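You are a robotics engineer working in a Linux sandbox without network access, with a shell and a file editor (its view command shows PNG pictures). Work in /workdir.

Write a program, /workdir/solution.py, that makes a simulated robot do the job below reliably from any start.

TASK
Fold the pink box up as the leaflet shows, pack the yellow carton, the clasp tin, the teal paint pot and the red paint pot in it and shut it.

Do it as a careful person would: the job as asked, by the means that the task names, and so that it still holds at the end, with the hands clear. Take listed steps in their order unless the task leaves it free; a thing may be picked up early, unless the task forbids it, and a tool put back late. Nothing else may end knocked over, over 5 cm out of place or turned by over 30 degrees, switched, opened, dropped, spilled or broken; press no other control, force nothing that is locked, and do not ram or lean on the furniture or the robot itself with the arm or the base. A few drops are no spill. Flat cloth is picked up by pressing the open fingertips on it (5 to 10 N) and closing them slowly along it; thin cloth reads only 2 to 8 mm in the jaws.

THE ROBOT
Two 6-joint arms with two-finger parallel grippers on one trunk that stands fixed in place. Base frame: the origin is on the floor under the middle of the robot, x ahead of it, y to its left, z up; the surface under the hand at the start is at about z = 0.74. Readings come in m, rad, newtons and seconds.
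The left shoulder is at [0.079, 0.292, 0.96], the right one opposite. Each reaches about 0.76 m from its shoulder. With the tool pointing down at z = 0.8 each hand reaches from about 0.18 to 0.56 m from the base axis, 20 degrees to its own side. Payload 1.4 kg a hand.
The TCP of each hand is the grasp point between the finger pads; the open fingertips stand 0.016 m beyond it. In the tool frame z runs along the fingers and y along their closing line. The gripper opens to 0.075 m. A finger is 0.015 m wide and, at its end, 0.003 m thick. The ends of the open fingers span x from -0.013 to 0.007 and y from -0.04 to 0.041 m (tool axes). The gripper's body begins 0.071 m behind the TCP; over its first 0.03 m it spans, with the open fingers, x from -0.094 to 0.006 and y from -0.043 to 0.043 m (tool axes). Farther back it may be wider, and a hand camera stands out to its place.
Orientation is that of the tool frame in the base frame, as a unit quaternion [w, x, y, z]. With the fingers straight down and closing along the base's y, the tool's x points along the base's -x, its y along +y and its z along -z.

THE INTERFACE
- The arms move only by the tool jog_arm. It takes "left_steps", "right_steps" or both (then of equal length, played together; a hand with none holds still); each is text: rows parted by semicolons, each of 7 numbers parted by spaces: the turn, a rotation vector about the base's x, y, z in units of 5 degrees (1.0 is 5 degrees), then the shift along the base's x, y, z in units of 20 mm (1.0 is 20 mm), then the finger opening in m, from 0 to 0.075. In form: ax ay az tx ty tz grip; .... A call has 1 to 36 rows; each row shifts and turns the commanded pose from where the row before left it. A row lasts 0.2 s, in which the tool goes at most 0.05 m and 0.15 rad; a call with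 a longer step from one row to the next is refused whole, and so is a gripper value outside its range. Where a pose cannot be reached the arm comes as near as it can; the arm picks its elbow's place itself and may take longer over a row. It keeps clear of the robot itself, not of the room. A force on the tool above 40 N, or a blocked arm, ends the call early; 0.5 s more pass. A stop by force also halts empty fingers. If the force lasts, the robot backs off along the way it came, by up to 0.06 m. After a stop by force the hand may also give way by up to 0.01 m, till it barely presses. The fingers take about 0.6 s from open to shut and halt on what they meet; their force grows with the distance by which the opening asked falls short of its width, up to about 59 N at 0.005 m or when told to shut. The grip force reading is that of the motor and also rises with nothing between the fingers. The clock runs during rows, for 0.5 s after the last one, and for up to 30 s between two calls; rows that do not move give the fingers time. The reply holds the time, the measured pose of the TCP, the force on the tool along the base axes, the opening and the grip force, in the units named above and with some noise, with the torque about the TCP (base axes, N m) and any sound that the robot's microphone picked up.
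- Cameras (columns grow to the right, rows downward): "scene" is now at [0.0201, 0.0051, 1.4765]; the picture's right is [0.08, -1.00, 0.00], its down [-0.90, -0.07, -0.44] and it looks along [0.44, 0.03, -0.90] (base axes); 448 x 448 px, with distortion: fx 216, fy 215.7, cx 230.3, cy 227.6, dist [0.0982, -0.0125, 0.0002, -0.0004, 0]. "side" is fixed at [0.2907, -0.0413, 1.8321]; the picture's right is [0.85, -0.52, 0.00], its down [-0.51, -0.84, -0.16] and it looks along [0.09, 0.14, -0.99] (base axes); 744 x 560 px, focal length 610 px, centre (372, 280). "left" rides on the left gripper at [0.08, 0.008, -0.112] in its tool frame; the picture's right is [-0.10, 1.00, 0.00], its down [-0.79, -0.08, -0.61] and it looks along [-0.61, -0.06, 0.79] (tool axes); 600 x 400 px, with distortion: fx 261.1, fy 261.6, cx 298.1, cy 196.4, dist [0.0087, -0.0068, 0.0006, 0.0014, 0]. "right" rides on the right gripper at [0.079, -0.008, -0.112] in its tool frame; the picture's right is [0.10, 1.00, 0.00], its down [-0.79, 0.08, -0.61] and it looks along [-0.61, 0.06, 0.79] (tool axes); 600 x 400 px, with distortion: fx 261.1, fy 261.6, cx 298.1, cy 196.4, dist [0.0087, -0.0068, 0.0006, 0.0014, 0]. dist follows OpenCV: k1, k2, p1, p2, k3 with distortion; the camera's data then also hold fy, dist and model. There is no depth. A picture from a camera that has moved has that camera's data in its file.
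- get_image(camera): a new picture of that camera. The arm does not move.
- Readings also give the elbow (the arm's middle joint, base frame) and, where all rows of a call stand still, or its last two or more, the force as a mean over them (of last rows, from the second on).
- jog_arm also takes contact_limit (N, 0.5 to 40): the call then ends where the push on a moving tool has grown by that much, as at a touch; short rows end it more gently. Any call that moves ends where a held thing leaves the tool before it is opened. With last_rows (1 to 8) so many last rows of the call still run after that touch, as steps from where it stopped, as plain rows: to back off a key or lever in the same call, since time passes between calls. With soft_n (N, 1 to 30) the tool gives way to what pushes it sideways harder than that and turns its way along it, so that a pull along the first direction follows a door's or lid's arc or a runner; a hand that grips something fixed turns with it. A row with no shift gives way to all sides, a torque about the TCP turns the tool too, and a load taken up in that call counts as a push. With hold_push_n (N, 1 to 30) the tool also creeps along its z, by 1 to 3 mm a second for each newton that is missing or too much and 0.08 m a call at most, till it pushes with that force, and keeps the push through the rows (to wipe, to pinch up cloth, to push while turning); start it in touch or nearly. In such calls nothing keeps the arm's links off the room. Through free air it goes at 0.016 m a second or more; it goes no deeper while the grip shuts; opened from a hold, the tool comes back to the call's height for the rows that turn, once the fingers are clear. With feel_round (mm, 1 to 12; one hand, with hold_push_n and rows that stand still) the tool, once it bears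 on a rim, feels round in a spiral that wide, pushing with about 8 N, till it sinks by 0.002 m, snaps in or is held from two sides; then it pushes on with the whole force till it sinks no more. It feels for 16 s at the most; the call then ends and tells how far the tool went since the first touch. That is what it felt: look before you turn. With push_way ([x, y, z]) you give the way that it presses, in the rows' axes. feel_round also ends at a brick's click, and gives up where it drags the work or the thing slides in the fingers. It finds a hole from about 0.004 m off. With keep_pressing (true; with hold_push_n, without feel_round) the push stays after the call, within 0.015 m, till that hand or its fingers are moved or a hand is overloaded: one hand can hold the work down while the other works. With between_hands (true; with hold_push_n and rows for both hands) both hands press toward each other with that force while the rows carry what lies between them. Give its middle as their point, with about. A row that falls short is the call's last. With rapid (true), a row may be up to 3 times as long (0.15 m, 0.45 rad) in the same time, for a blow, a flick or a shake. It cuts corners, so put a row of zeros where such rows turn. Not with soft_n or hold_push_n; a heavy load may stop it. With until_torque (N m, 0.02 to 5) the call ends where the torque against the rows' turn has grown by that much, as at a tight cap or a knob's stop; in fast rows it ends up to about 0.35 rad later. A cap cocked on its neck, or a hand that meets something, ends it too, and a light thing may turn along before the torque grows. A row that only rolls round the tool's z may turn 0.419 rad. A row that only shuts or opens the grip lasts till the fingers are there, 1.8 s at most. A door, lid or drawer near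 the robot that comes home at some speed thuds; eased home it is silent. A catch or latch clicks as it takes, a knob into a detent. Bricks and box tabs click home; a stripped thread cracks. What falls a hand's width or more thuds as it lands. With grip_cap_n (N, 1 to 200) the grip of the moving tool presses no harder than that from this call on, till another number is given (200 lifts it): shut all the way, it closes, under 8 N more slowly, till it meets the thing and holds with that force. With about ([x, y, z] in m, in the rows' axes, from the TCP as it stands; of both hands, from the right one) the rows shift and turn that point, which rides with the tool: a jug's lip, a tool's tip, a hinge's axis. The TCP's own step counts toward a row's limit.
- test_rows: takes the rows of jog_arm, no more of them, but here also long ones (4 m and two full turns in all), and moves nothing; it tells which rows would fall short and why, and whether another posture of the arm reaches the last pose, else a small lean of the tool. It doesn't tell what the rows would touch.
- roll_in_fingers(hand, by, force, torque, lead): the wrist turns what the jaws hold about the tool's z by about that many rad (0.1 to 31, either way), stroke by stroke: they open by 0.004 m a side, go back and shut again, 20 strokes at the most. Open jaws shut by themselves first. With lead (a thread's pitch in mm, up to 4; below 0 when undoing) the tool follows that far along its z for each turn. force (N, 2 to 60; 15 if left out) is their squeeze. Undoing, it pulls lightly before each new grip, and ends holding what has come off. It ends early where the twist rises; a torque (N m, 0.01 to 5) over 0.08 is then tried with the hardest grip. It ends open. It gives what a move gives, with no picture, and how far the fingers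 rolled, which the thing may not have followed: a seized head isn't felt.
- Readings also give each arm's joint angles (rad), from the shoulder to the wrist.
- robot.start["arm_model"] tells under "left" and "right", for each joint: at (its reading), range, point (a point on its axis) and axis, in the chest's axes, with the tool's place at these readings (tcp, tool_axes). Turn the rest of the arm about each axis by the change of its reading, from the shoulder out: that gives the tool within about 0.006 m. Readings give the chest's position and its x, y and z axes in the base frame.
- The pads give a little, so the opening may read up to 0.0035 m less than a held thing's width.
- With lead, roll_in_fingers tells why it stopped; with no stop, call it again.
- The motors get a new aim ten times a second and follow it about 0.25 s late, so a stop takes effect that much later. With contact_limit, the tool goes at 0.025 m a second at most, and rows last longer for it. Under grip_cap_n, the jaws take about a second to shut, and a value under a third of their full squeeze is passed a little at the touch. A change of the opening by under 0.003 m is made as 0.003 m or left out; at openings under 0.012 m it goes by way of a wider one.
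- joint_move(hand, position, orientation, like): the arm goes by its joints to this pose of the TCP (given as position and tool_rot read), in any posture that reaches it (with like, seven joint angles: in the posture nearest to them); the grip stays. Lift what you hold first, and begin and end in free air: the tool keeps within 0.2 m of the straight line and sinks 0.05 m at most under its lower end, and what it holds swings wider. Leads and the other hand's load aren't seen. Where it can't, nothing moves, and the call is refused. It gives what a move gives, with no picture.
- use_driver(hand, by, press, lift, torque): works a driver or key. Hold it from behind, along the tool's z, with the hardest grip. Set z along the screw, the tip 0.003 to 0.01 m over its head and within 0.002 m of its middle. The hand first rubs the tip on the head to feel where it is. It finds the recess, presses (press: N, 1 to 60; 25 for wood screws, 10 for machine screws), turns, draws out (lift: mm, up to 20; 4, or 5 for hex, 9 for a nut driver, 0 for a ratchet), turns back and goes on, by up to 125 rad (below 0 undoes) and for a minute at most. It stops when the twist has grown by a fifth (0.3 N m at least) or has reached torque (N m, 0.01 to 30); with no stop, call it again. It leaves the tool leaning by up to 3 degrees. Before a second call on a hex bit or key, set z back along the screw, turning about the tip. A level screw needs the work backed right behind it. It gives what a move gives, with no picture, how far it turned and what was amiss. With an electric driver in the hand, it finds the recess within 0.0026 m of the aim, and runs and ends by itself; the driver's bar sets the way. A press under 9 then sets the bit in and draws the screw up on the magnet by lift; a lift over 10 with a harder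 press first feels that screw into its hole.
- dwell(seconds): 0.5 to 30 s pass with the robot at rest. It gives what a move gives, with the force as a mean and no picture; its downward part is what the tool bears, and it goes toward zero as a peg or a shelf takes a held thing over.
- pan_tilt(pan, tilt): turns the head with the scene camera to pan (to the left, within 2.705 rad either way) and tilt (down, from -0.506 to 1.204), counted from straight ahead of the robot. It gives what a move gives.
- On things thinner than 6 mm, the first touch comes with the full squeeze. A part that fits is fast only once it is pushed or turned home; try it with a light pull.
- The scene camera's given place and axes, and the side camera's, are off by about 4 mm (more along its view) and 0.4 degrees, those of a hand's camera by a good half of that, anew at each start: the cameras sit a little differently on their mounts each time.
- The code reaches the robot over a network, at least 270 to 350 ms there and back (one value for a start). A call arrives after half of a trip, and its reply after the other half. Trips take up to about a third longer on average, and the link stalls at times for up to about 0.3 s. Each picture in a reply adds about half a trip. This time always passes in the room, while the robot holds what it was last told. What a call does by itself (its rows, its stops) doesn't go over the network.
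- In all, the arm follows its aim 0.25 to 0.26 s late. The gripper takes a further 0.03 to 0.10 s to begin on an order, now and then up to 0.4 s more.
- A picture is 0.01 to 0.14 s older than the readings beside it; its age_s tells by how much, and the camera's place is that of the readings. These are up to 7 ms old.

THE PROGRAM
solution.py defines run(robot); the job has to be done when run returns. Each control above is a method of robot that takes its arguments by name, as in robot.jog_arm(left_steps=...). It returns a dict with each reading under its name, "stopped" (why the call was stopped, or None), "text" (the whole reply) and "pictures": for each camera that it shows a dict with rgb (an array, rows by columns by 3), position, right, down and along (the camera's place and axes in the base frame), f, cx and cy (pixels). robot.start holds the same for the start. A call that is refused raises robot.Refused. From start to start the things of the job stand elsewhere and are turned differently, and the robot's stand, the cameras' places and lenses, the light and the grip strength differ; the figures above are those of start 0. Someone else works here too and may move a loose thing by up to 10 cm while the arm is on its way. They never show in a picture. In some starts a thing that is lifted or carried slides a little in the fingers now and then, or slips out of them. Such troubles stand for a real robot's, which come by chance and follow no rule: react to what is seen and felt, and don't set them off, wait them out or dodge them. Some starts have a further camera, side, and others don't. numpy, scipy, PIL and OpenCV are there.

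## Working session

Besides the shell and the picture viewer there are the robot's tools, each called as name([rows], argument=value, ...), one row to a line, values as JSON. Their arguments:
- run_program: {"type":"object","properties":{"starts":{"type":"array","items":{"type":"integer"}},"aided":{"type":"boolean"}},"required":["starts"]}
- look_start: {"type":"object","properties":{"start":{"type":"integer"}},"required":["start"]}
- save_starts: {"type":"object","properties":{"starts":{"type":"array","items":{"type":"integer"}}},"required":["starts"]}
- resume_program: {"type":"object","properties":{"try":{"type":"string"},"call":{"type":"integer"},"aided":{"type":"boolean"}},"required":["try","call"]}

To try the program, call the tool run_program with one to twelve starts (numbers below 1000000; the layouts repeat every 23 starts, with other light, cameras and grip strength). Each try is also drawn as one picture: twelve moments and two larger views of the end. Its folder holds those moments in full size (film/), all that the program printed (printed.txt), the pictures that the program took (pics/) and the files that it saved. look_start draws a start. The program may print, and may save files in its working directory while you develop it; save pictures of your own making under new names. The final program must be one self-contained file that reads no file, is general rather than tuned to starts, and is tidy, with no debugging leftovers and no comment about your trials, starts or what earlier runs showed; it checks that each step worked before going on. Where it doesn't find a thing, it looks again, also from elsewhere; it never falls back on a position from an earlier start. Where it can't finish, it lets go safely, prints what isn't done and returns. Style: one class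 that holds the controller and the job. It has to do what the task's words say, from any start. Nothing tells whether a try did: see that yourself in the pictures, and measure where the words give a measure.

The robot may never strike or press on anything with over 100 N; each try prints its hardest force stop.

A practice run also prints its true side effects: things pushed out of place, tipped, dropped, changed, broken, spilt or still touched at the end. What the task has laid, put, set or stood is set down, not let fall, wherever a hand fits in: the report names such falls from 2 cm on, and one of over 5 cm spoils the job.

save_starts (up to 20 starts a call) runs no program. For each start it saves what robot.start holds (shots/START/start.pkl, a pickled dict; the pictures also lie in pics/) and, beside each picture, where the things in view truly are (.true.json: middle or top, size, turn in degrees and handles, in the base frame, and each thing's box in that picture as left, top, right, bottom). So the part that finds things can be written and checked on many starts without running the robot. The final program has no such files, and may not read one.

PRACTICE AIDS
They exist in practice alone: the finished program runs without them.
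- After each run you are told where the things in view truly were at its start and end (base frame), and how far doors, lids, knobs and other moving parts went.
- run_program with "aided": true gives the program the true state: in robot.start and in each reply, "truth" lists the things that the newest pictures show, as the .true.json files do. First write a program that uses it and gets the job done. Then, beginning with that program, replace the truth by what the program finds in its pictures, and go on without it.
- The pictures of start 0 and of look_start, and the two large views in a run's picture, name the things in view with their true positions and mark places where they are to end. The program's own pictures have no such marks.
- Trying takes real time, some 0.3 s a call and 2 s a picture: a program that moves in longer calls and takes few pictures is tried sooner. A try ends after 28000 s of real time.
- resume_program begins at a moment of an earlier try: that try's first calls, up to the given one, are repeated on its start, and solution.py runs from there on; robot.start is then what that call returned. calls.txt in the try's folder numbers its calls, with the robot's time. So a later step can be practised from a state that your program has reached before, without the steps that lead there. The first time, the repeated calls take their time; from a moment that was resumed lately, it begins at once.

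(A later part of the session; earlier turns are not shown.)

resume_program(try="034_start1", call=208, aided=true)

```text
start 1: the program ran to its end; ended at 572 s after 101 calls; force stops 0; side effects: none; picture: runs/038_start1/film.png
truly, at the start (base frame, m): pink box middle [0.461, 0.035, 0.741], turned -91.0 degrees; yellow carton middle [0.366, -0.161, 0.753], turned -152.0 degrees; pink box inside top [0.462, 0.035, 0.743], turned -91.0 degrees; clasp tin middle [0.68, -0.177, 0.751], turned 92.0 degrees; teal paint pot middle [0.405, 0.264, 0.756], turned -136.0 degrees; red paint pot middle [0.564, 0.198, 0.756], turned 179.0 degrees; folded t-shirt middle [0.45, -0.513, 0.771], turned -89.0 degrees; folded t-shirt middle [0.441, -0.51, 0.75], turned -91.0 degrees; pink box left front ear middle [0.367, 0.146, 0.741], turned to -0.0 degrees (shut 90.0, open 0.0); pink box inner wall middle [0.315, 0.039, 0.741], turned to 0.0 degrees (shut 90.0, open 0.0); pink box wall top middle [0.341, 0.038, 0.741], turned to -0.0 degrees (shut 90.0, open 0.0); pink box front wall middle [0.367, 0.037, 0.741], turned to -0.0 degrees (shut 90.0, open 0.0); pink box left side middle [0.464, 0.144, 0.741], turned to 0.0 degrees (shut 90.0, open 0.0); pink box right front ear middle [0.361, -0.072, 0.741], turned to -0.0 degrees (shut 90.0, open 0.0); pink box left back ear middle [0.557, 0.141, 0.741], turned to 0.0 degrees (shut 90.0, open 0.0); green clay dish middle [0.34, 0.476, 0.751], turned -90.0 degrees
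truly, at the end (base frame, m): pink box middle [0.339, 0.011, 0.742], turned -91.0 degrees; yellow carton middle [0.3, -0.346, 0.753], turned 180.0 degrees; pink box inside top [0.341, 0.011, 0.743], turned -91.0 degrees; clasp tin middle [0.458, -0.337, 0.751], turned 81.0 degrees; teal paint pot middle [0.29, 0.329, 0.756], turned -130.0 degrees; red paint pot middle [0.444, 0.353, 0.756], turned -171.0 degrees; pink box right back ear middle [0.41, -0.055, 0.767], turned to 82.2 degrees (shut 90.0, open 0.0); pink box left back ear middle [0.413, 0.076, 0.768], turned to 80.1 degrees (shut 90.0, open 0.0); pink box back wall middle [0.434, 0.01, 0.742], turned to -0.0 degrees (shut 90.0, open 0.0); pink box right side middle [0.338, -0.079, 0.764], turned to 81.4 degrees (shut 90.0, open 0.0); pink box inner wall middle [0.26, 0.012, 0.792], turned to 56.5 degrees (shut 90.0, open 0.0); pink box left side middle [0.34, 0.102, 0.764], turned to 79.5 degrees (shut 90.0, open 0.0); pink box right front ear middle [0.265, -0.05, 0.768], turned to 79.9 degrees (shut 90.0, open 0.0); pink box left front ear middle [0.267, 0.075, 0.769], turned to 80.3 degrees (shut 90.0, open 0.0); pink box wall top middle [0.239, 0.012, 0.779], turned to 48.8 degrees (shut 90.0, open 0.0); pink box front wall middle [0.253, 0.012, 0.759], turned to 49.4 degrees (shut 90.0, open 0.0)
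truly, parts that move: pink box left front ear turns from 90 (shut) to 0 (open) degrees: -0 at the start, -0 to 91.2 on the way, 80.3 at the end; pink box inner wall turns from 90 (shut) to 0 (open) degrees: 0 at the start, 0 to 110.9 on the way, 56.5 at the end; pink box wall top turns from 90 (shut) to 0 (open) degrees: -0 at the start, -0 to 98.3 on the way, 48.8 at the end; pink box front wall turns from 90 (shut) to 0 (open) degrees: -0 at the start, -0 to 90.7 on the way, 49.4 at the end; pink box left side turns from 90 (shut) to 0 (open) degrees: 0 at the start, 0 to 90.8 on the way, 79.5 at the end; pink box right front ear turns from 90 (shut) to 0 (open) degrees: -0 at the start, -0 to 102 on the way, 79.9 at the end; pink box left back ear turns from 90 (shut) to 0 (open) degrees: 0 at the start, 0 to 80.4 on the way, 80.1 at the end; pink box back wall turns from 90 (shut) to 0 (open) degrees: 0.2 at the start, -0.1 to 1.8 on the way, -0 at the end
53 IW=61 | 337 11 1 y-90 t0
#257 grasp l tip [-84.6  20.1  14.2] err [1.8 0.1 0.2] F [0 0 1] w2 LS=89 LFE=86 | 338 10 2 y-89 t0
#259 carried l tip [-86.   21.3  13.4] err [ 0.4  1.3 -0.6] F [ 1  2 -1] w2  | 339 10 2 y-90 t0
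#261 lifted l tip [-88.3  18.7  56.8] err [-1.7 -1.3 -2.2] F [ 0  1 -3] w2 LS=78 LFE=82 WT=49 IW=57 | 336 15 26 y-90 t12
#262 under r tip [108.1 183.5   2.8] err [ 1.5  0.6 -0.3] F [ 2 -3  2] w75  | 337 16 26 y-90 t12
#266 propped r tip [107.8 183.5   2.8] err [ 1.1  0.6 -0.3] F [ 1 -2  2] w75 LS=80 LFE=80 | 336 17 1 y-90 t0
#270 pressed l tip [-33.2 180.4  -4.1] err [-3.  -4.5 -6.4] F [-1 -2 24] w0 RS=81 | 336 17 2 y-90 t0
#271 (15, 30, 45) r tip [ 91.8 183.4  24. ] err [-7.5  0.1  6.6] F [-2  4 -3] w42 RFE=80 | 336 17 2 y-90 t0
#272 (60, 75, 90) r tip [ 71.5 180.5  31.9] err [-10.5  -2.5   6.1] F [ 1 -4  0] w30  | 336 17 2 y-90 t0
#273 (105, 120, 135) r tip [ 62.  176.6  15.7] err [-3.4 -5.9 -3.7] F [ 2 -5  1] w30  | 336 17 2 y-90 t0
#274 (145, 155, 165) r tip [ 63.6 173.3   0.7] err [ 4.5 -8.9 -8. ] F [ 2 -3  8] w30  | 336 17 2 y-90 t0
reached -174.99754692272785
#277 more r tip [ 57.8 184.1   9.1] err [-0.7  1.1  0.2] F [ 0 -2  1] w30  | 336 17 2 y-90 t0
reached 164.84695556900218
look 78 [335.2  20.6 -90.6] {'RW': 43} T:  | 336 17 2 y-90 t0
#285 grasp r tip [86.7 20.3 12.3] err [ 0.2  0.3 -1.7] F [-4  4  2] w2 RS=90 RFE=87 FW=50 | 337 22 2 y-91 t0
#288 carried r tip [86.6 19.7 14.2] err [ 0.  -0.3  0.2] F [ 3 -5  1] w2  | 337 11 3 y-90 t1
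#292 lifted r tip [87.  20.4 58. ] err [ 0.4  0.5 -1. ] F [-1  1 -4] w2 RS=78 RFE=79 | 337 9 28 y-90 t13
#293 under l tip [-109.3  182.9    3.7] err [-2.9  0.1  0.5] F [-2 -4  2] w74  | 338 8 28 y-90 t13
#297 propped l tip [-109.1  183.1    3.7] err [-2.7  0.3  0.5] F [ 0 -3  1] w74 RS=81 | 339 11 1 y-91 t0
#299 pressed r tip [ 35.4 178.2  -5.2] err [ 5.3 -6.5 -7.5] F [ 1  2 23] w0  | 339 11 2 y-91 t0
#300 (15, 30, 45) l tip [-94.  181.6  23.9] err [ 4.9 -1.5  6.3] F [ 1  1 -2] w41  | 339 11 2 y-91 t0
#301 (60, 75, 90) l tip [-75.2 178.2  30.7] err [ 6.9 -4.6  5. ] F [-1 -2 -1] w30  | 339 11 2 y-91 t0
#302 (105, 120, 135) l tip [-66.2 175.6  15.3] err [-0.8 -6.9 -4.1] F [-1 -4  3] w30  | 339 11 2 y-91 t0
#303 (145, 155, 165) l tip [-65.5 175.    1.4] err [-6.4 -7.3 -7.3] F [-5 -6  8] w30  | 339 11 2 y-91 t0
reached 183.2802652523683
look 63 [334.    6.8 -89.3] {'LW': 49} T:  | 339 11 2 y-91 t0
== MARK wings call 309 t572 LS=80 RS=81 LFE=80 RFE=80 LBE=80 RBE=82 FW=49 WT=49 IW=56 | 339 11 2 y-91 t0
```

```bash
cd /workdir; ls; head -40 runs/038_start1/printed.txt; wc -l src/*.py devlib.py
```

```text
__pycache__
dev.py
devlib.py
fit0.py
fitbody.py
lib.py
mont.py
old
pics
runs
shots
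solution.py
src
start0
states
stiff.py
t0.py
t1.py
t2.py
t_ears.py
t_front.py
v
resumed held # 208 dq -0.0018
#211 lifted l tip [-86.8  21.2  67.2] err [-1.3  1.1 -1.8] F [ 0  0 -2] w2 r tip [  21.7 -179.3   11.3] err [-0.2 -0.2 -0.8] F [-1  0 -2] w0 LS=74 LFE=80 RFE=78 LBE=80 RBE=83 | 404 16 32 y-44 t16
#212 under l tip [-87.4  22.8  67.1] err [-1.9  2.5 -1.9] F [ 0  0 -2] w2 r tip [  23.6 -163.7    9.9] err [1.6 1.3 1.9] F [ 0 -4  2] w0 FW=2 | 406 19 31 y-44 t16
#213 down l tip [-89.7  23.7  10.3] err [-4.   3.4 -3.7] F [-6  1 11] w2 r tip [  26.7 -153.1   33.5] err [4.5 0.  0.7] F [ 0  1 -2] w0 LS=90 FW=16 WT=10 IW=9 | 408 17 1 y-44 t0
   >> #224 stopped in row 1 (right hand): the held thing left the tool; the commanded pose is now the measured one
#226 rolled r tip [ 39.2 -35.7   6.6] err [1.1 7.1 0.2] F [2 2 3] w28 RS=90 LFE=90 RFE=90 FW=90 WT=98 IW=57 | 410 18 1 y-43 t0
#227 pinch r tip [ 40.3 -43.    6.8] err [2.2 7.4 0.5] F [ 1 -4  0] w20 RS=89 WT=84 IW=81 | 411 18 1 y-43 t0
#228 pinch r tip [ 39.7 -53.4   6.7] err [2.  5.  0.7] F [1 3 2] w9 WT=71 IW=109 | 411 19 1 y-43 t0
#229 pinch r tip [ 39.6 -55.1   5.5] err [ 1.4  2.7 -0.6] F [-1  3 -1] w11  | 410 18 1 y-44 t0
#230 pinch r tip [ 39.5 -55.8   2.8] err [ 1.4  2.  -1.3] F [-1  1  3] w11  | 409 18 1 y-44 t0
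#231 pinch r tip [ 39.2 -46.8   6.1] err [ 1.1  5.  -0. ] F [ 0 -6  1] w18  | 410 18 2 y-44 t0
#232 pinch r tip [ 39.3 -54.6   6.3] err [1.7 4.  0.3] F [2 4 0] w8  | 410 19 2 y-43 t0
#233 pinch r tip [ 39.  -55.2   5.6] err [ 0.9  2.5 -0.4] F [-1 -1  0] w11 IW=106 | 409 18 2 y-44 t0
#234 pinch r tip [ 38.2 -55.1   3.8] err [ 0.1  2.5 -0.2] F [ 0 -1  5] w11  | 409 18 1 y-44 t0
#235 pinch r tip [ 39.6 -46.5   6.2] err [1.6 4.9 0. ] F [ 0  4 -1] w18  | 409 18 1 y-44 t0
#236 pinch r tip [ 38.8 -54.8   6. ] err [1.2 3.8 0. ] F [1 5 0] w8 WT=69 IW=111 | 410 19 2 y-44 t0
#237 pinch r tip [ 39.7 -55.2   5.8] err [ 1.5  2.6 -0.3] F [-1 -4  0] w11 IW=107 | 410 18 2 y-44 t0
#238 pinch r tip [ 39.1 -55.    2.8] err [ 1.   2.8 -1.2] F [-1 -5  4] w11  | 410 18 1 y-44 t0
#245 carried l tip [-86.2  20.4  14.5] err [0.4 0.5 0.5] F [-3 -4  1] w2 LFE=87 RFE=84 FW=52 WT=53 IW=62 BW=2 | 337 11 4 y-90 t2
look 92 [334.3  11.2 -89.5] {} T: LS=84 RS=84 LFE=84 | 337 11 1 y-90 t0
== MARK front call 252 t470 LS=84 RS=84 LFE=84 RFE=83 LBE=80 RBE=82 FW=51 WT=53 IW=61 | 337 11 1 y-90 t0
#257 grasp l tip [-84.6  20.1  14.2] err [1.8 0.1 0.2] F [0 0 1] w2 LS=89 LFE=86 | 338 10 2 y-89 t0
#259 carried l tip [-86.   21.3  13.4] err [ 0.4  1.3 -0.6] F [ 1  2 -1] w2  | 339 10 2 y-90 t0
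#261 lifted l tip [-88.3  18.7  56.8] err [-1.7 -1.3 -2.2] F [ 0  1 -3] w2 LS=78 LFE=82 WT=49 IW=57 | 336 15 26 y-90 t12
#262 under r tip [108.1 183.5   2.8] err [ 1.5  0.6 -0.3] F [ 2 -3  2] w75  | 337 16 26 y-90 t12
#266 propped r tip [107.8 183.5   2.8] err [ 1.1  0.6 -0.3] F [ 1 -2  2] w75 LS=80 LFE=80 | 336 17 1 y-90 t0
#270 pressed l tip [-33.2 180.4  -4.1] err [-3.  -4.5 -6.4] F [-1 -2 24] w0 RS=81 | 336 17 2 y-90 t0
#271 (15, 30, 45) r tip [ 91.8 183.4  24. ] err [-7.5  0.1  6.6] F [-2  4 -3] w42 RFE=80 | 336 17 2 y-90 t0
#272 (60, 75, 90) r tip [ 71.5 180.5  31.9] err [-10.5  -2.5   6.1] F [ 1 -4  0] w30  | 336 17 2 y-90 t0
#273 (105, 120, 135) r tip [ 62.  176.6  15.7] err [-3.4 -5.9 -3.7] F [ 2 -5  1] w30  | 336 17 2 y-90 t0
#274 (145, 155, 165) r tip [ 63.6 173.3   0.7] err [ 4.5 -8.9 -8. ] F [ 2 -3  8] w30  | 336 17 2 y-90 t0
reached -174.99754692272785
#277 more r tip [ 57.8 184.1   9.1] err [-0.7  1.1  0.2] F [ 0 -2  1] w30  | 336 17 2 y-90 t0
reached 164.84695556900218
look 78 [335.2  20.6 -90.6] {'RW': 43} T:  | 336 17 2 y-90 t0
#285 grasp r tip [86.7 20.3 12.3] err [ 0.2  0.3 -1.7] F [-4  4  2] w2 RS=90 RFE=87 FW=50 | 337 22 2 y-91 t0
#288 carried r tip [86.6 19.7 14.2] err [ 0.  -0.3  0.2] F [ 3 -5  1] w2  | 337 11 3 y-90 t1
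#292 lifted r tip [87.  20.4 58. ] err [ 0.4  0.5 -1. ] F [-1  1 -4] w2 RS=78 RFE=79 | 337 9 28 y-90 t13
#293 under l tip [-109.3  182.9    3.7] err [-2.9  0.1  0.5] F [-2 -4  2] w74  | 338 8 28 y-90 t13
#297 propped l tip [-109.1  183.1    3.7] err [-2.7  0.3  0.5] F [ 0 -3  1] w74 RS=81 | 339 11 1 y-91 t0
   97 src/00_head.py
  206 src/10_arm.py
  275 src/20_see.py
  287 src/30_fold.py
   97 devlib.py
  962 total
```

```bash
cd /workdir; cat src/00_head.py src/10_arm.py
```

```text
"""Folds the pink mailer box, packs the four things of the kit into it and shuts it.

Lengths are in mm, angles of the card in degrees, joint angles in rad. The world frame is the
robot's base frame lifted to the table top. The box has a frame of its own in the middle of its
floor: u runs across it, v towards the lid.
"""
import itertools
from collections import namedtuple

import cv2
import numpy as np
from scipy.optimize import least_squares
from scipy.spatial.transform import Rotation

EX, EY, EZ = np.eye(3)
ORIGIN = 740.0 * EZ
SIDE = {"left": 1, "right": -1}
OTHER = {"left": "right", "right": "left"}

# The arms.
JOINT_RANGE = np.array([[-2.58, 2.58], [-1.536, 2.059], [0.035, 3.054],
                        [-1.536, 1.536], [0.035, 3.107], [-2.059, 2.059]])
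JOINT_STIFFNESS = 1e3 * np.array([320, 350, 350, 17, 16.5, 10])
JOINT_FRICTION = 1e-3 * np.array([0.7, 1.5, 1.5, 4.5, 4.5, 5.0])
UPPER_ARM, FOREARM, WRIST, ELBOW_KINK = 264.0, 252.24, 74.0, 0.24017
WRIST_TO_TCP = np.array([44.0, 0.0, 166.3])
FINGER_END = 16.0
# Spread of an arm's errors: joint zeros, place of the shoulder, place and turn of its camera.
ARM_SPREAD = np.array([.015, .015, .015, .07, .04, .04, 25, 10, 10, 2, 2, 2, .005, .005, .005])

# The blank: each panel with its parent, a point of its crease, the way out from it, its corners.
CARD = 2.5
Panel = namedtuple("Panel", "parent crease out corners")
Aim = namedtuple("Aim", "tcp axes grip force")


def across(near_width, near, far_width, far):
    """Corners of a panel that lies across the middle line of the blank."""
    return [(-near_width, near), (near_width, near), (far_width, far), (-far_width, far)]


PANELS = {
    "floor": Panel(None, (0, 0), (0, 1), across(86.5, -71.5, 86.5, 71.5)),
    "front wall": Panel("floor", (0, -71.5), (0, -1), across(87.5, -71.5, 87.5, -116.6)),
    "wall top": Panel("front wall", (0, -116.6), (0, -1), across(84, -116.6, 84, -123.4)),
    "inner wall": Panel("wall top", (0, -123.4), (0, -1), across(84, -123.4, 81.5, -167)),
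    "back wall": Panel("floor", (0, 71.5), (0, 1), across(87.5, 71.5, 87.5, 116.6)),
    "lid": Panel("back wall", (0, 116.6), (0, 1), across(82, 116.6, 82, 250)),
    "flap": Panel("lid", (0, 250), (0, 1), across(77, 250, 66, 288)),
}
for _name, _parent, _crease, _out, _corners in [
        ("side", "floor", (86.5, 0), (1, 0), [(86.5, -68.2), (132, -68.2), (132, 68.2), (86.5, 68.2)]),
        ("front ear", "{} side", (110, -68.2), (0, -1),
         [(89.5, -68.2), (130, -68.2), (130, -106), (120, -127), (89.5, -127)]),
        ("back ear", "{} side", (110, 68.2), (0, 1),
         [(89.5, 68.2), (130, 68.2), (130, 101), (120, 121.5), (89.5, 121.5)]),
        ("wing", "lid", (82, 183), (1, 0),
         [(82, 123.5), (94, 127.5), (104, 138), (119.5, 165), (119.5, 229), (82, 244.4)]),
        ("tab", "inner wall", (48, -167), (0, -1), [(31, -167), (64.5, -167), (64, -170), (31.5, -170)])]:
    for _hand, _side in SIDE.items():
        _flip = np.array([-_side, 1])
        PANELS[f"{_hand} {_name}"] = Panel(_parent.format(_hand), _crease * _flip, _out * _flip, _corners * _flip)


class Stuck(Exception):
    """The job cannot go on."""


def turn(vector):
    """Rotation matrix of a rotation vector."""
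    return cv2.Rodrigues(np.asarray(vector, float))[0]


def turn_of(matrix):
    """Rotation vector of a rotation matrix."""
    return Rotation.from_matrix(matrix).as_rotvec()


def about(axis, degrees):
    return turn(np.asarray(axis) * np.radians(degrees))


def unit(vectors):
    return vectors / np.maximum(np.linalg.norm(vectors, axis=-1, keepdims=True), 1e-9)


def flat(point, z=0.0):
    """The point over or under the given one at height z."""
    return np.array([point[0], point[1], z], float)


def polar(degrees):
    return np.array([np.cos(np.radians(degrees)), np.sin(np.radians(degrees))])


def wrap(degrees, period=360):
    return (degrees + period / 2) % period - period / 2


class BoxPacker:
    """Drives both arms, reads the cameras and does the job."""

    def __init__(self, robot):
        self.robot = robot
        self.reading = robot.start
        self.skew = {hand: np.zeros(15) for hand in SIDE}
        self.mount, self.sent, self.aim, self.lead, self.heading = {}, {}, {}, {}, {}
        for hand in SIDE:
            self.sync(hand)
            tcp, axes = self.sent[hand]
            eye, view = self.read_place(robot.start["pictures"][hand])
            self.mount[hand] = axes.T @ (eye - tcp), axes.T @ view
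        self.place = np.zeros(3)
        self.folds = dict.fromkeys(PANELS, 0.0)

    # ------------------------------------------------------------------ kinematics

    @staticmethod
    def forward(hand, q):
        """TCP, tool axes and Jacobian of an ideal arm at these joint angles."""
        side = SIDE[hand]
        radial = flat(polar(np.degrees(-side * q[0])))
        level = np.array([-radial[1], radial[0], 0])
        base = np.array([60.0, 300 * side, 220])
        shoulder = base + 20 * radial
        slopes = q[1], q[1] + q[2] - ELBOW_KINK, q[1] + q[2] + q[3]
        upper, lower, last = (radial * np.sin(a) + EZ * np.cos(a) for a in slopes)
        elbow = shoulder + UPPER_ARM * upper
        cuff = elbow + FOREARM * lower
        wrist = cuff + WRIST * last
        pivot = np.cross(last, level)
        z = last * np.sin(q[4]) - side * level * np.cos(q[4])
        x = -turn(-side * z * q[5]) @ pivot
        axes = np.column_stack([x, np.cross(z, x), z])
        tcp = wrist + axes @ WRIST_TO_TCP
        joints = np.array([-side * EZ, level, level, level, side * pivot, -side * z])
        arms = tcp - np.array([base, shoulder, elbow, cuff, wrist, wrist])
        return tcp, axes, np.hstack([np.cross(joints, arms), joints]).T

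    @staticmethod
    def inverse(hand, tcp, axes):
        """Joint angles of an ideal arm for this pose; the elbow is straight where it is too far."""
        side = SIDE[hand]
        wrist = tcp - axes @ WRIST_TO_TCP - (60, 300 * side, 220)
        radial = unit(flat(wrist))
        level = np.array([-radial[1], radial[0], 0])
        z = axes[:, 2]
        pitch = np.arctan2(z @ radial, -z[2])
        out, up = wrist @ radial - 20 - WRIST * np.sin(pitch), wrist[2] + WRIST * np.cos(pitch)
        bend = np.arccos(np.clip((out ** 2 + up ** 2 - UPPER_ARM ** 2 - FOREARM ** 2)
                                 / (2 * UPPER_ARM * FOREARM), -1, 1))
        lift = np.arctan2(out, up) - np.arctan2(FOREARM * np.sin(bend), UPPER_ARM + FOREARM * np.cos(bend))
        pivot = radial * np.cos(pitch) + EZ * np.sin(pitch)
        roll = np.arctan2(np.cross(pivot, axes[:, 0]) @ z, -pivot @ axes[:, 0])
        return np.array([-side * np.arctan2(radial[1], radial[0]), lift, bend + ELBOW_KINK,
                         np.pi - pitch - lift - bend - ELBOW_KINK,
                         np.pi / 2 + side * np.arcsin(z @ level), side * roll])

    def angles(self, hand):
        """The joint angles as they are read."""
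        tcp = 1e3 * np.array(self.reading[hand + "_position"]) - ORIGIN
        axes = Rotation.from_quat(np.roll(self.reading[hand + "_tool_rot"], -1)).as_matrix()
        return self.inverse(hand, tcp, axes)

    def true_pose(self, hand, q=None, skew=None):
        """Where the tool truly is at these readings (the present ones by default)."""
        skew = self.skew[hand] if skew is None else skew
        tcp, axes, _ = self.forward(hand, (self.angles(hand) if q is None else q) + skew[:6])
        return tcp + skew[6:9], axes

    def joints(self, hand, aim):
        """The readings at which the tool truly is at its aim."""
        return self.inverse(hand, aim.tcp - self.skew[hand][6:9], aim.axes) - self.skew[hand][:6]

    def slack(self, hand, aim):
        """How far the arm is from its joint limits and from full stretch at this aim (rad)."""
        q = self.joints(hand, aim)
        return min(*(q - JOINT_RANGE[:, 0]), *(JOINT_RANGE[:, 1] - q), (q[2] - ELBOW_KINK - 0.25) / 2)

    # ------------------------------------------------------------------ moving

    @staticmethod
    def stance(hand, out, tilt=0.0, pitch=0.0):
        """Tool axes with the jaws closing along `out`.

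        The hand leans towards `out` by `tilt` and towards its camera by `pitch`. The camera is on
        the robot's side or on the hand's own.
        """
        camera = np.cross(EZ, out)
        camera = camera * np.sign(camera @ (-1, 0.7 * SIDE[hand], 0))
        upright = np.column_stack([camera, np.cross(camera, EZ), -EZ])
        return about(np.cross(EZ, out), tilt) @ about(np.cross(EZ, camera), pitch) @ upright

    @staticmethod
    def tip_at(point, axes, grip=0.0, finger=None, force=(0, 0, 0)):
        """The aim that puts a fingertip at a point: the one on the side `finger`, else their middle."""
        shift = 0 if finger is None else np.sign(axes[:, 1] @ finger) * grip / 2
        return Aim(point - axes @ (0, shift, FINGER_END), axes, grip, np.array(force, float))

    def tip(self, hand, finger=None):
        """Where that fingertip is now."""
        tcp, axes = self.true_pose(hand)
        return tcp - self.tip_at(np.zeros(3), axes, self.opening(hand), finger).tcp

    def opening(self, hand):
        return 1e3 * self.reading[hand + "_gripper_width"]

    def sync(self, hand):
        """Takes the measured pose for the commanded one."""
        self.sent[hand] = self.forward(hand, self.angles(hand))[:2]
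        grip = self.aim[hand].grip if hand in self.aim else min(75.0, self.opening(hand))
        self.aim[hand] = Aim(*self.true_pose(hand), grip, np.zeros(3))
        self.lead[hand], self.heading[hand] = np.zeros(6), np.zeros(6)

    def rows(self, hand, aims, speed):
        """The jog rows along straight lines through the aims, each with the state it leaves."""
        rows, start, (tcp, axes), heading = [], self.aim[hand], self.sent[hand], self.heading[hand]
        before = self.joints(hand, start)
        for end in aims:
            swing = turn_of(end.axes @ start.axes.T)
            count = max(1, int(np.ceil(max(np.linalg.norm(end.tcp - start.tcp) / (0.2 * speed),
                                           np.linalg.norm(swing) / 0.14))))
            for part in np.arange(1, count + 1) / count:
                aim = Aim(start.tcp + part * (end.tcp - start.tcp), turn(part * swing) @ start.axes,
                          start.grip + part * (end.grip - start.grip), start.force + part * (end.force - start.force))
                q = self.joints(hand, aim)
                heading, before = np.clip(heading + (q - before) / 0.002, -1, 1), q
                load = np.r_[aim.force, np.cross(FINGER_END * aim.axes[:, 2], aim.force)] @ self.forward(hand, q)[2]
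                q = q + self.lead[hand] + JOINT_FRICTION * heading + load / JOINT_STIFFNESS
                next_tcp, next_axes, _ = self.forward(hand, np.clip(q, *(JOINT_RANGE + (0.02, -0.02)).T))
                step = np.r_[np.degrees(turn_of(next_axes @ axes.T)) / 5, (next_tcp - tcp) / 20]
                split = int(max(np.linalg.norm(step[:3]) / 1.7, np.linalg.norm(step[3:]) / 2.45)) + 1
                text = " ".join(f"{x:.4f}" for x in (*step / split, aim.grip / 1e3))
                tcp, axes = next_tcp, next_axes
                rows += [(text, aim, (tcp, axes), heading)] * split
            start = end
        return rows

    def move(self, paths, speed=200.0, **options):
        """Takes each hand in `paths` through its aims; tells whether they got there unhindered."""
        rows = {hand: self.rows(hand, aims, speed) for hand, aims in paths.items()}
        length = max(map(len, rows.values()))
        for own in rows.values():
            own += [(f"0 0 0 0 0 0 {own[-1][1].grip / 1e3:.4f}", *own[-1][1:])] * (length - len(own))
        for first in range(0, length, 36):
            steps = {hand + "_steps": ";".join(row[0] for row in own[first:first + 36]) for hand, own in rows.items()}
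            self.reading = self.robot.jog_arm(**steps, **options)
            self.clicks += self.reading["text"].count("click")
            for hand, own in rows.items():
                _, self.aim[hand], self.sent[hand], self.heading[hand] = own[first:first + 36][-1]
            if self.reading["stopped"] or "out of reach" in self.reading["text"]:
                for hand in rows:
                    self.sync(hand)
                return False
        return True

    def go(self, hand, *aims, **options):
        return self.move({hand: aims}, **options)

    def shifted(self, hand, shift, **changes):
        """The hand's present aim, shifted and without force."""
        aim = self.aim[hand]
        return aim._replace(**{"tcp": aim.tcp + shift, "force": np.zeros(3), **changes})

    def route(self, hand, goal, over):
        """Aims that lead to the goal by the joints, with the TCP at least `over` high on the way."""
        ends = [aim._replace(tcp=flat(aim.tcp, max(over, aim.tcp[2])), force=np.zeros(3))
                for aim in (self.aim[hand], goal)]
        first, last = (self.joints(hand, aim) for aim in ends)
        count = 1 + int(max(np.linalg.norm(ends[1].tcp - ends[0].tcp) / 35,
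                            np.linalg.norm(turn_of(ends[1].axes @ ends[0].axes.T)) / 0.13))
        aims = ends[:1] if ends[0].tcp[2] > self.aim[hand].tcp[2] + 1 else []
        for part in np.arange(1, count + 1) / count:
            tcp, axes = self.true_pose(hand, first + part * (last - first))
            aims.append(goal._replace(tcp=flat(tcp, max(tcp[2], over)), axes=axes, force=np.zeros(3)))
        return aims + [goal]

    def travel(self, goals, over=110.0):
        """Brings each hand in `goals` to its aim through free air."""
        for hand in goals:
            self.lead[hand] = np.zeros(6)
        if not self.move({hand: self.route(hand, goal, over) for hand, goal in goals.items()}):
            raise Stuck("an arm was stopped on its way")

    def settle(self, *hands, within=0.8):
        """Makes up for what the soft joints fall short of the aim."""
        for _ in range(3):
            off = [hand for hand in hands
                   if np.linalg.norm(self.true_pose(hand)[0] - self.aim[hand].tcp) > within]
            if not off:
                return
            for hand in off:
                short = np.clip(self.joints(hand, self.aim[hand]) - self.angles(hand), -0.03, 0.03)
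                self.lead[hand] += short
                self.heading[hand] = np.where(np.abs(short) > 0.001, np.sign(short), self.heading[hand])
            self.move({hand: [self.aim[hand]] for hand in off})

    def parked(self, hand):
        return Aim(np.array([250.0, 280 * SIDE[hand], 280]), self.stance(hand, EY, pitch=20),
                   self.aim[hand].grip, np.zeros(3))

    def park(self, *hands):
        self.travel({hand: self.parked(hand) for hand in hands}, over=130)
```

```bash
cd /workdir; cat src/20_see.py
```

```text
    # ------------------------------------------------------------------ cameras

    @staticmethod
    def read_place(picture):
        """Place and axes of a camera as its picture tells them."""
        view = np.column_stack([picture[key] for key in ("right", "down", "along")])
        return 1e3 * np.array(picture["position"]) - ORIGIN, Rotation.from_matrix(view).as_matrix()

    def camera_pose(self, hand, q, skew=None):
        """True place and axes of a hand's camera at these readings."""
        skew = self.skew[hand] if skew is None else skew
        tcp, axes = self.true_pose(hand, q, skew)
        eye, view = self.mount[hand]
        return tcp + axes @ (eye + skew[9:12]), axes @ turn(skew[12:]) @ view

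    def shoot(self, camera):
        """A new picture, with the camera's place `eye` and its axes `view` in the world frame."""
        picture = dict(self.robot.get_image(camera=camera)["pictures"][camera])
        eye, view = self.read_place(picture)
        if camera in SIDE:
            axes = view @ self.mount[camera][1].T
            picture["q"] = self.inverse(camera, eye - axes @ self.mount[camera][0], axes)
            eye, view = self.camera_pose(camera, picture["q"])
        picture.update(eye=eye, view=view, smooth=cv2.GaussianBlur(picture["rgb"].astype(np.float32), (0, 0), 0.7))
        return picture

    @staticmethod
    def project(picture, points):
        """Pixels of world points; those behind the camera or far to its side land outside the picture."""
        seen = (points - picture["eye"]) @ picture["view"]
        x, y = np.moveaxis(seen[..., :2] / np.maximum(seen[..., 2:], 1.0), -1, 0)
        k1, k2, p1, p2, _ = picture.get("dist", np.zeros(5))
        square = np.minimum(x * x + y * y, 3.0)
        gain = 1 + k1 * square + k2 * square ** 2
        x, y = x * gain + 2 * p1 * x * y + p2 * (square + 2 * x * x), y * gain + 2 * p2 * x * y + p1 * (square + 2 * y * y)
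        pixels = np.stack([picture["f"] * x + picture["cx"], picture.get("fy", picture["f"]) * y + picture["cy"]], -1)
        return np.where(seen[..., 2:] > 20, pixels, -1e4).clip(-1e4, 1e4)

    @staticmethod
    def sample(picture, pixels):
        """Colours at a grid of pixels; black outside the picture."""
        return cv2.remap(picture["smooth"], pixels.astype(np.float32), None, cv2.INTER_LINEAR)

    def plan_view(self, picture, low, high, step, z=0.0):
        """A grid of points between two corners at height z, and the picture's colours at them."""
        x, y = np.meshgrid(np.arange(low[0], high[0], step), np.arange(low[1], high[1], step), indexing="ij")
        points = np.stack([x, y, np.full(x.shape, z)], -1)
        return points, self.sample(picture, self.project(picture, points))

    # ------------------------------------------------------------------ the model of the box

    @staticmethod
    def frames(place, folds):
        """For each panel, the turn and shift that take its points from the flat blank into the world."""
        frames = {None: (about(EZ, place[2]), flat(place, CARD / 2))}
        for name, panel in PANELS.items():
            axes, shift = frames[panel.parent]
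            if folds[name]:
                bend, crease = about((panel.out[1], -panel.out[0], 0), folds[name]), flat(panel.crease)
                axes, shift = axes @ bend, shift + axes @ (crease - bend @ crease)
            frames[name] = axes, shift
        return tuple(np.array([frames[name][k] for name in PANELS]) for k in (0, 1))

    def spot(self, u, v, z=0.0):
        """World point of a point in the box's frame."""
        return flat(self.place) + self.way(u, v, z)

    def way(self, u, v, z=0.0):
        """World direction of a direction in the box's frame."""
        return about(EZ, self.place[2]) @ (u, v, z)

    @staticmethod
    def sides(corners):
        """Start, run and outward normal of each side of a convex polygon."""
        corners = np.array(corners, float)
        runs = np.roll(corners, -1, 0) - corners
        normals = unit(runs[:, ::-1] * (1, -1))
        return corners, runs, normals * np.sign(((corners - corners.mean(0)) * normals).sum(1))[:, None]

    def first_hit(self, frames, eye, rays):
        """For each ray from the eye, the first panel that it meets (-1: none) and how far off that is."""
        hit, depth = np.full(len(rays), -1), np.full(len(rays), np.inf)
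        for index, (panel, axes, shift) in enumerate(zip(PANELS.values(), *frames)):
            start, runs = (eye - shift) @ axes, rays @ axes
            reach = -start[2] / np.where(np.abs(runs[:, 2]) < 1e-6, 1e-6, runs[:, 2])
            corners, _, normals = self.sides(panel.corners)
            inside = ((start + reach[:, None] * runs)[:, :2] @ normals.T <= (corners * normals).sum(1)).all(1)
            nearer = inside & (reach > 0) & (reach < depth)
            hit[nearer], depth[nearer] = index, reach[nearer]
        return hit, depth

    def edges(self, picture, frames):
        """The box's edges that show in a picture.

        Gives points on them as panel and place in it, their pixels, the outward normals in the
        picture, and whether the room lies behind them or more card.
        """
        found = []
        for index, panel in enumerate(PANELS.values()):
            for corner, run, normal in zip(*self.sides(panel.corners)):
                length = np.linalg.norm(run)
                found += [(index, *(corner + run * at / length), 0, *run / length, 0, *normal, 0)
                          for at in np.linspace(3, length - 3, int(length / 5)) if length > 12]
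        found = np.array(found)
        owner, local = found[:, 0].astype(int), found[:, 1:4]
        axes = frames[0][owner]
        points, runs, outs = (np.einsum("nij,nj->ni", axes, found[:, k:k + 3]) for k in (1, 4, 7))
        rays = points + frames[1][owner] - picture["eye"]
        beyond = unit(np.cross(runs, rays))
        facing = (beyond * outs).sum(1)
        beyond *= np.sign(facing)[:, None]
        local[:, 2] = CARD / 2 * np.sign((beyond * axes[:, :, 2]).sum(1))
        depth = np.linalg.norm(rays, axis=1)
        _, front = self.first_hit(frames, picture["eye"], unit(rays - beyond))
        behind, far = self.first_hit(frames, picture["eye"], unit(rays + 3.5 * beyond))
        bent = np.abs((frames[0][behind][:, :, 2] * axes[:, :, 2]).sum(1)) < 0.8
        points = self.carried(frames, owner, local)
        pixels = self.project(picture, points)
        keep = ((front > depth - 6) & (far > depth - 6) & (np.abs(facing) > 0.12)
                & ((behind < 0) | (far > depth + 14) & (behind != owner) & (bent | (points[:, 2] > 9)))
                & (pixels > 6).all(1) & (pixels < np.array(picture["rgb"].shape[1::-1]) - 7).all(1))
        along = unit(self.project(picture, points + runs) - pixels)
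        normals = along[:, ::-1] * (1, -1)
        normals *= np.sign(((self.project(picture, points + beyond) - pixels) * normals).sum(1))[:, None]
        return owner[keep], local[keep], pixels[keep], normals[keep], behind[keep] < 0

    @staticmethod
    def carried(frames, owner, local):
        return np.einsum("nij,nj->ni", frames[0][owner], local) + frames[1][owner]

    def contrast(self, picture, pixels, normals, lone, reach):
        """Offsets across each edge and how much the picture looks like that edge there (1: clearly)."""
        offsets = np.arange(-reach - 2.5, reach + 2.6, 0.5)
        colours = self.sample(picture, pixels[:, None] + normals[:, None] * offsets[:, None]) + 8
        logs = np.log(colours)
        step = logs[:, 3:-7] - logs[:, 7:-3]
        outline = (1.25 * step[..., 0] - step[..., 1]) / 0.08
        shade = np.abs(step.mean(-1)) / 0.05
        light = colours[..., 0] > 0.3 * np.percentile(picture["smooth"][::8, ::8, 0], 90)
        open_view = light[:, :-10] & light[:, 10:]
        return offsets[5:-5], np.where(lone[:, None], outline, shade) * open_view, open_view.mean(1) > 0.5

    def fit(self, picture, camera=(0, 0), place=(0, 0), folds=None, reaches=(12, 8, 5, 3, 3)):
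        """Fits the model to the edges in a picture.

        `camera` and `place` give the spread of their shift and turn, `folds` that of each crease
        that may have moved. Gives the picture with its camera moved, the box's place, its folds,
        the information on the change of all these, and the number of edge points that agree.
        """
        folds = folds or {}
        spread = np.r_[np.repeat(camera, 3), place[0], place[0], place[1], list(folds.values())]
        free = np.flatnonzero(spread)

        def state(x):
            change = np.zeros(len(spread))
            change[free] = x * spread[free]
            bent = {name: self.folds[name] + by for name, by in zip(folds, change[9:])}
            return (dict(picture, eye=picture["eye"] + change[:3], view=turn(change[3:6]) @ picture["view"]),
                    self.place + change[6:9], {**self.folds, **bent})

        x, information, agree = np.zeros(len(free)), np.eye(len(free)), 0
        for reach in reaches:
            moved, *box = state(x)
            owner, local, pixels, normals, lone = self.edges(moved, self.frames(*box))
            if len(owner) < 12:
                break
            offsets, strength, _ = self.contrast(picture, pixels, normals, lone, reach)
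            strength = np.sqrt(strength.clip(0))
            best = (strength * (1 - 0.4 * (offsets / reach) ** 2))[:, 1:-1].argmax(1) + 1
            before, peak, after = (strength[np.arange(len(best)), best + k] for k in (-1, 0, 1))
            off = offsets[best] + (0.25 * (after - before) / np.maximum(2 * peak - before - after, 1e-3)).clip(-.5, .5)
            slopes = np.zeros((len(owner), len(free)))
            for k, nudge in enumerate(0.01 * np.eye(len(free))):
                moved, *box = state(x + nudge)
                shifted = self.project(moved, self.carried(self.frames(*box), owner, local))
                slopes[:, k] = ((shifted - pixels) * normals).sum(1) / 0.01
            step, scale = np.zeros(len(free)), reach / 4
            for _ in range(6):
                weight = (peak > 0.8) * np.where(lone, 0.5, 0.2) / (scale ** 2 + (off - slopes @ step) ** 2)
                information = (slopes.T * weight) @ slopes + np.eye(len(free))
                step = np.linalg.solve(information, (slopes.T * weight) @ off - x)
            x = x + step
            agree = int(((peak > 0.8) & (np.abs(off - slopes @ step) < 1)).sum())
        return *state(x), information / np.outer(spread[free], spread[free]), agree

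    # ------------------------------------------------------------------ finding the blank

    def find_blank(self):
        """Finds the flat blank with the head camera."""
        picture, step = self.shoot("scene"), 5.0
        points, colours = self.plan_view(picture, (-80, -650), (1050, 650), step)
        red, green, blue = np.moveaxis(np.log(colours + 8), -1, 0)
        pink = (1.3 * red - 1.6 * green + 0.6 * blue).astype(np.float32)
        middle = pink[(np.abs(points[..., :2] - (480, 0)) < (180, 330)).all(-1)]
        pink = ((pink - np.percentile(middle, 30)) / np.ptp(np.percentile(middle, (30, 85)))).clip(0, 1)
        best = -np.inf
        for yaw in range(0, 360, 3):
            shape = np.zeros((129, 129), np.float32)
            for panel in PANELS.values():
                corners = np.array(panel.corners) @ about(EZ, yaw)[:2, :2].T / step + 64
                cv2.fillPoly(shape, [np.round(corners[:, ::-1]).astype(np.int32)], 1)
            shape = 2 * shape - cv2.dilate(shape, np.ones((11, 11)))
            score = cv2.matchTemplate(pink.astype(np.float32), shape, cv2.TM_CCORR) / (shape > 0).sum()
            if score.max() > best:
                row, column = np.unravel_index(score.argmax(), score.shape)
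                best, self.place = score.max(), np.array([*points[row + 64, column + 64, :2], wrap(yaw)])
        _, self.place, _, _, agree = self.fit(picture, camera=(3, 0.002), place=(10, 4), reaches=(5, 3, 2))
        return best, agree

    def survey_poses(self, hand, count=8):
        """Poses that differ well from each other and in which the hand's camera sees the blank."""
        side, picture = SIDE[hand], self.robot.start["pictures"][hand]
        owner = np.concatenate([[k] * len(panel.corners) for k, panel in enumerate(PANELS.values())])
        corners = np.array([flat(corner) for panel in PANELS.values() for corner in panel.corners])
        corners = self.carried(self.frames(self.place, self.folds), owner, corners)
        poses = []
        for x, y, z, lean, pitch, roll in itertools.product(
                (310, 390, 470, 550), (-70, 20, 110), (100, 150), (-10, 15, 40), (0, 25), (-40, 0, 90)):
            axes = about(EX, -side * lean) @ about(EY, -pitch) @ about(EZ, -side * roll) @ self.stance(hand, EY)
            aim = Aim(np.array([x, side * y, z], float), axes, 0.0, np.zeros(3))
            q, wrist = self.joints(hand, aim), aim.tcp - axes @ WRIST_TO_TCP
            eye, view = self.camera_pose(hand, q)
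            pixels = self.project(dict(picture, eye=eye, view=view), corners)
            if (self.slack(hand, aim) > 0.2 and min(eye[0], wrist[0] - 40) > 200 and eye[2] > 120
                    and max(abs(eye[1]), abs(wrist[1])) < 240
                    and ((pixels > 0) & (pixels < (600, 280))).all(1).mean() > 0.45):
                poses.append((q, aim))
        chosen = [self.joints(hand, self.aim[hand])]
        picked = []
        for _ in range(min(count, len(poses))):
            picked.append(max(poses, key=lambda pose: min(np.linalg.norm(pose[0] - q) for q in chosen)))
            chosen.append(picked[-1][0])
        order = min(itertools.permutations(range(len(picked))),
                    key=lambda tour: np.abs(np.diff([chosen[k + 1] for k in (-1, *tour, -1)], axis=0)).max(1).sum())
        return [picked[k][1] for k in order]

    def calibrate(self):
        """Learns where each hand and its camera truly are from pictures of the flat blank."""
        sights, first = [], self.place.copy()
        for hand in SIDE:
            for aim in self.survey_poses(hand):
                self.travel({hand: aim}, over=100)
                picture = self.shoot(hand)
                seen, _, _, information, agree = self.fit(picture, camera=(15, 0.06), reaches=(36, 30, 20, 12, 8, 5, 3, 3))
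                if agree > 50:
                    lever = np.eye(6)
                    lever[:3, 3:] = np.cross(np.eye(3), seen["eye"] - self.true_pose(hand)[0]).T
                    doubt = np.linalg.inv(information) + lever @ np.diag([0.8] * 3 + [0.003] * 3) ** 2 @ lever.T
                    sights.append((hand, picture["q"], self.place.copy(), seen["eye"], seen["view"],
                                   np.linalg.inv(np.linalg.cholesky(doubt))))
                    self.adjust(sights, first)
            self.park(hand)
        return sights

    def adjust(self, sights, first):
        """The arms' errors and the blank's place that explain all sights of it best."""
        def misfit(x):
            skews, place = dict(zip(SIDE, x[:30].reshape(2, 15) * ARM_SPREAD)), first + x[30:] * (6, 6, 1)
            errors = [x]
            for hand, q, assumed, eye, view, weight in sights:
                swing = about(EZ, place[2] - assumed[2])
                own_eye, own_view = self.camera_pose(hand, q, skews[hand])
                errors.append(weight @ np.r_[flat(place) + swing @ (eye - flat(assumed)) - own_eye,
                                             turn_of(swing @ view @ own_view.T)])
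            return np.concatenate(errors)

        start = np.r_[self.skew["left"] / ARM_SPREAD, self.skew["right"] / ARM_SPREAD, (self.place - first) / (6, 6, 1)]
        result = least_squares(misfit, start, loss="soft_l1", f_scale=2, max_nfev=12)
        self.place = first + result.x[30:] * (6, 6, 1)
        for hand, skew in zip(SIDE, result.x[:30].reshape(2, 15) * ARM_SPREAD):
            q = self.joints(hand, self.aim[hand])
            self.skew[hand] = skew
            self.aim[hand] = Aim(*self.true_pose(hand, q), *self.aim[hand][2:])
        return result.fun[33:].reshape(-1, 6)
```

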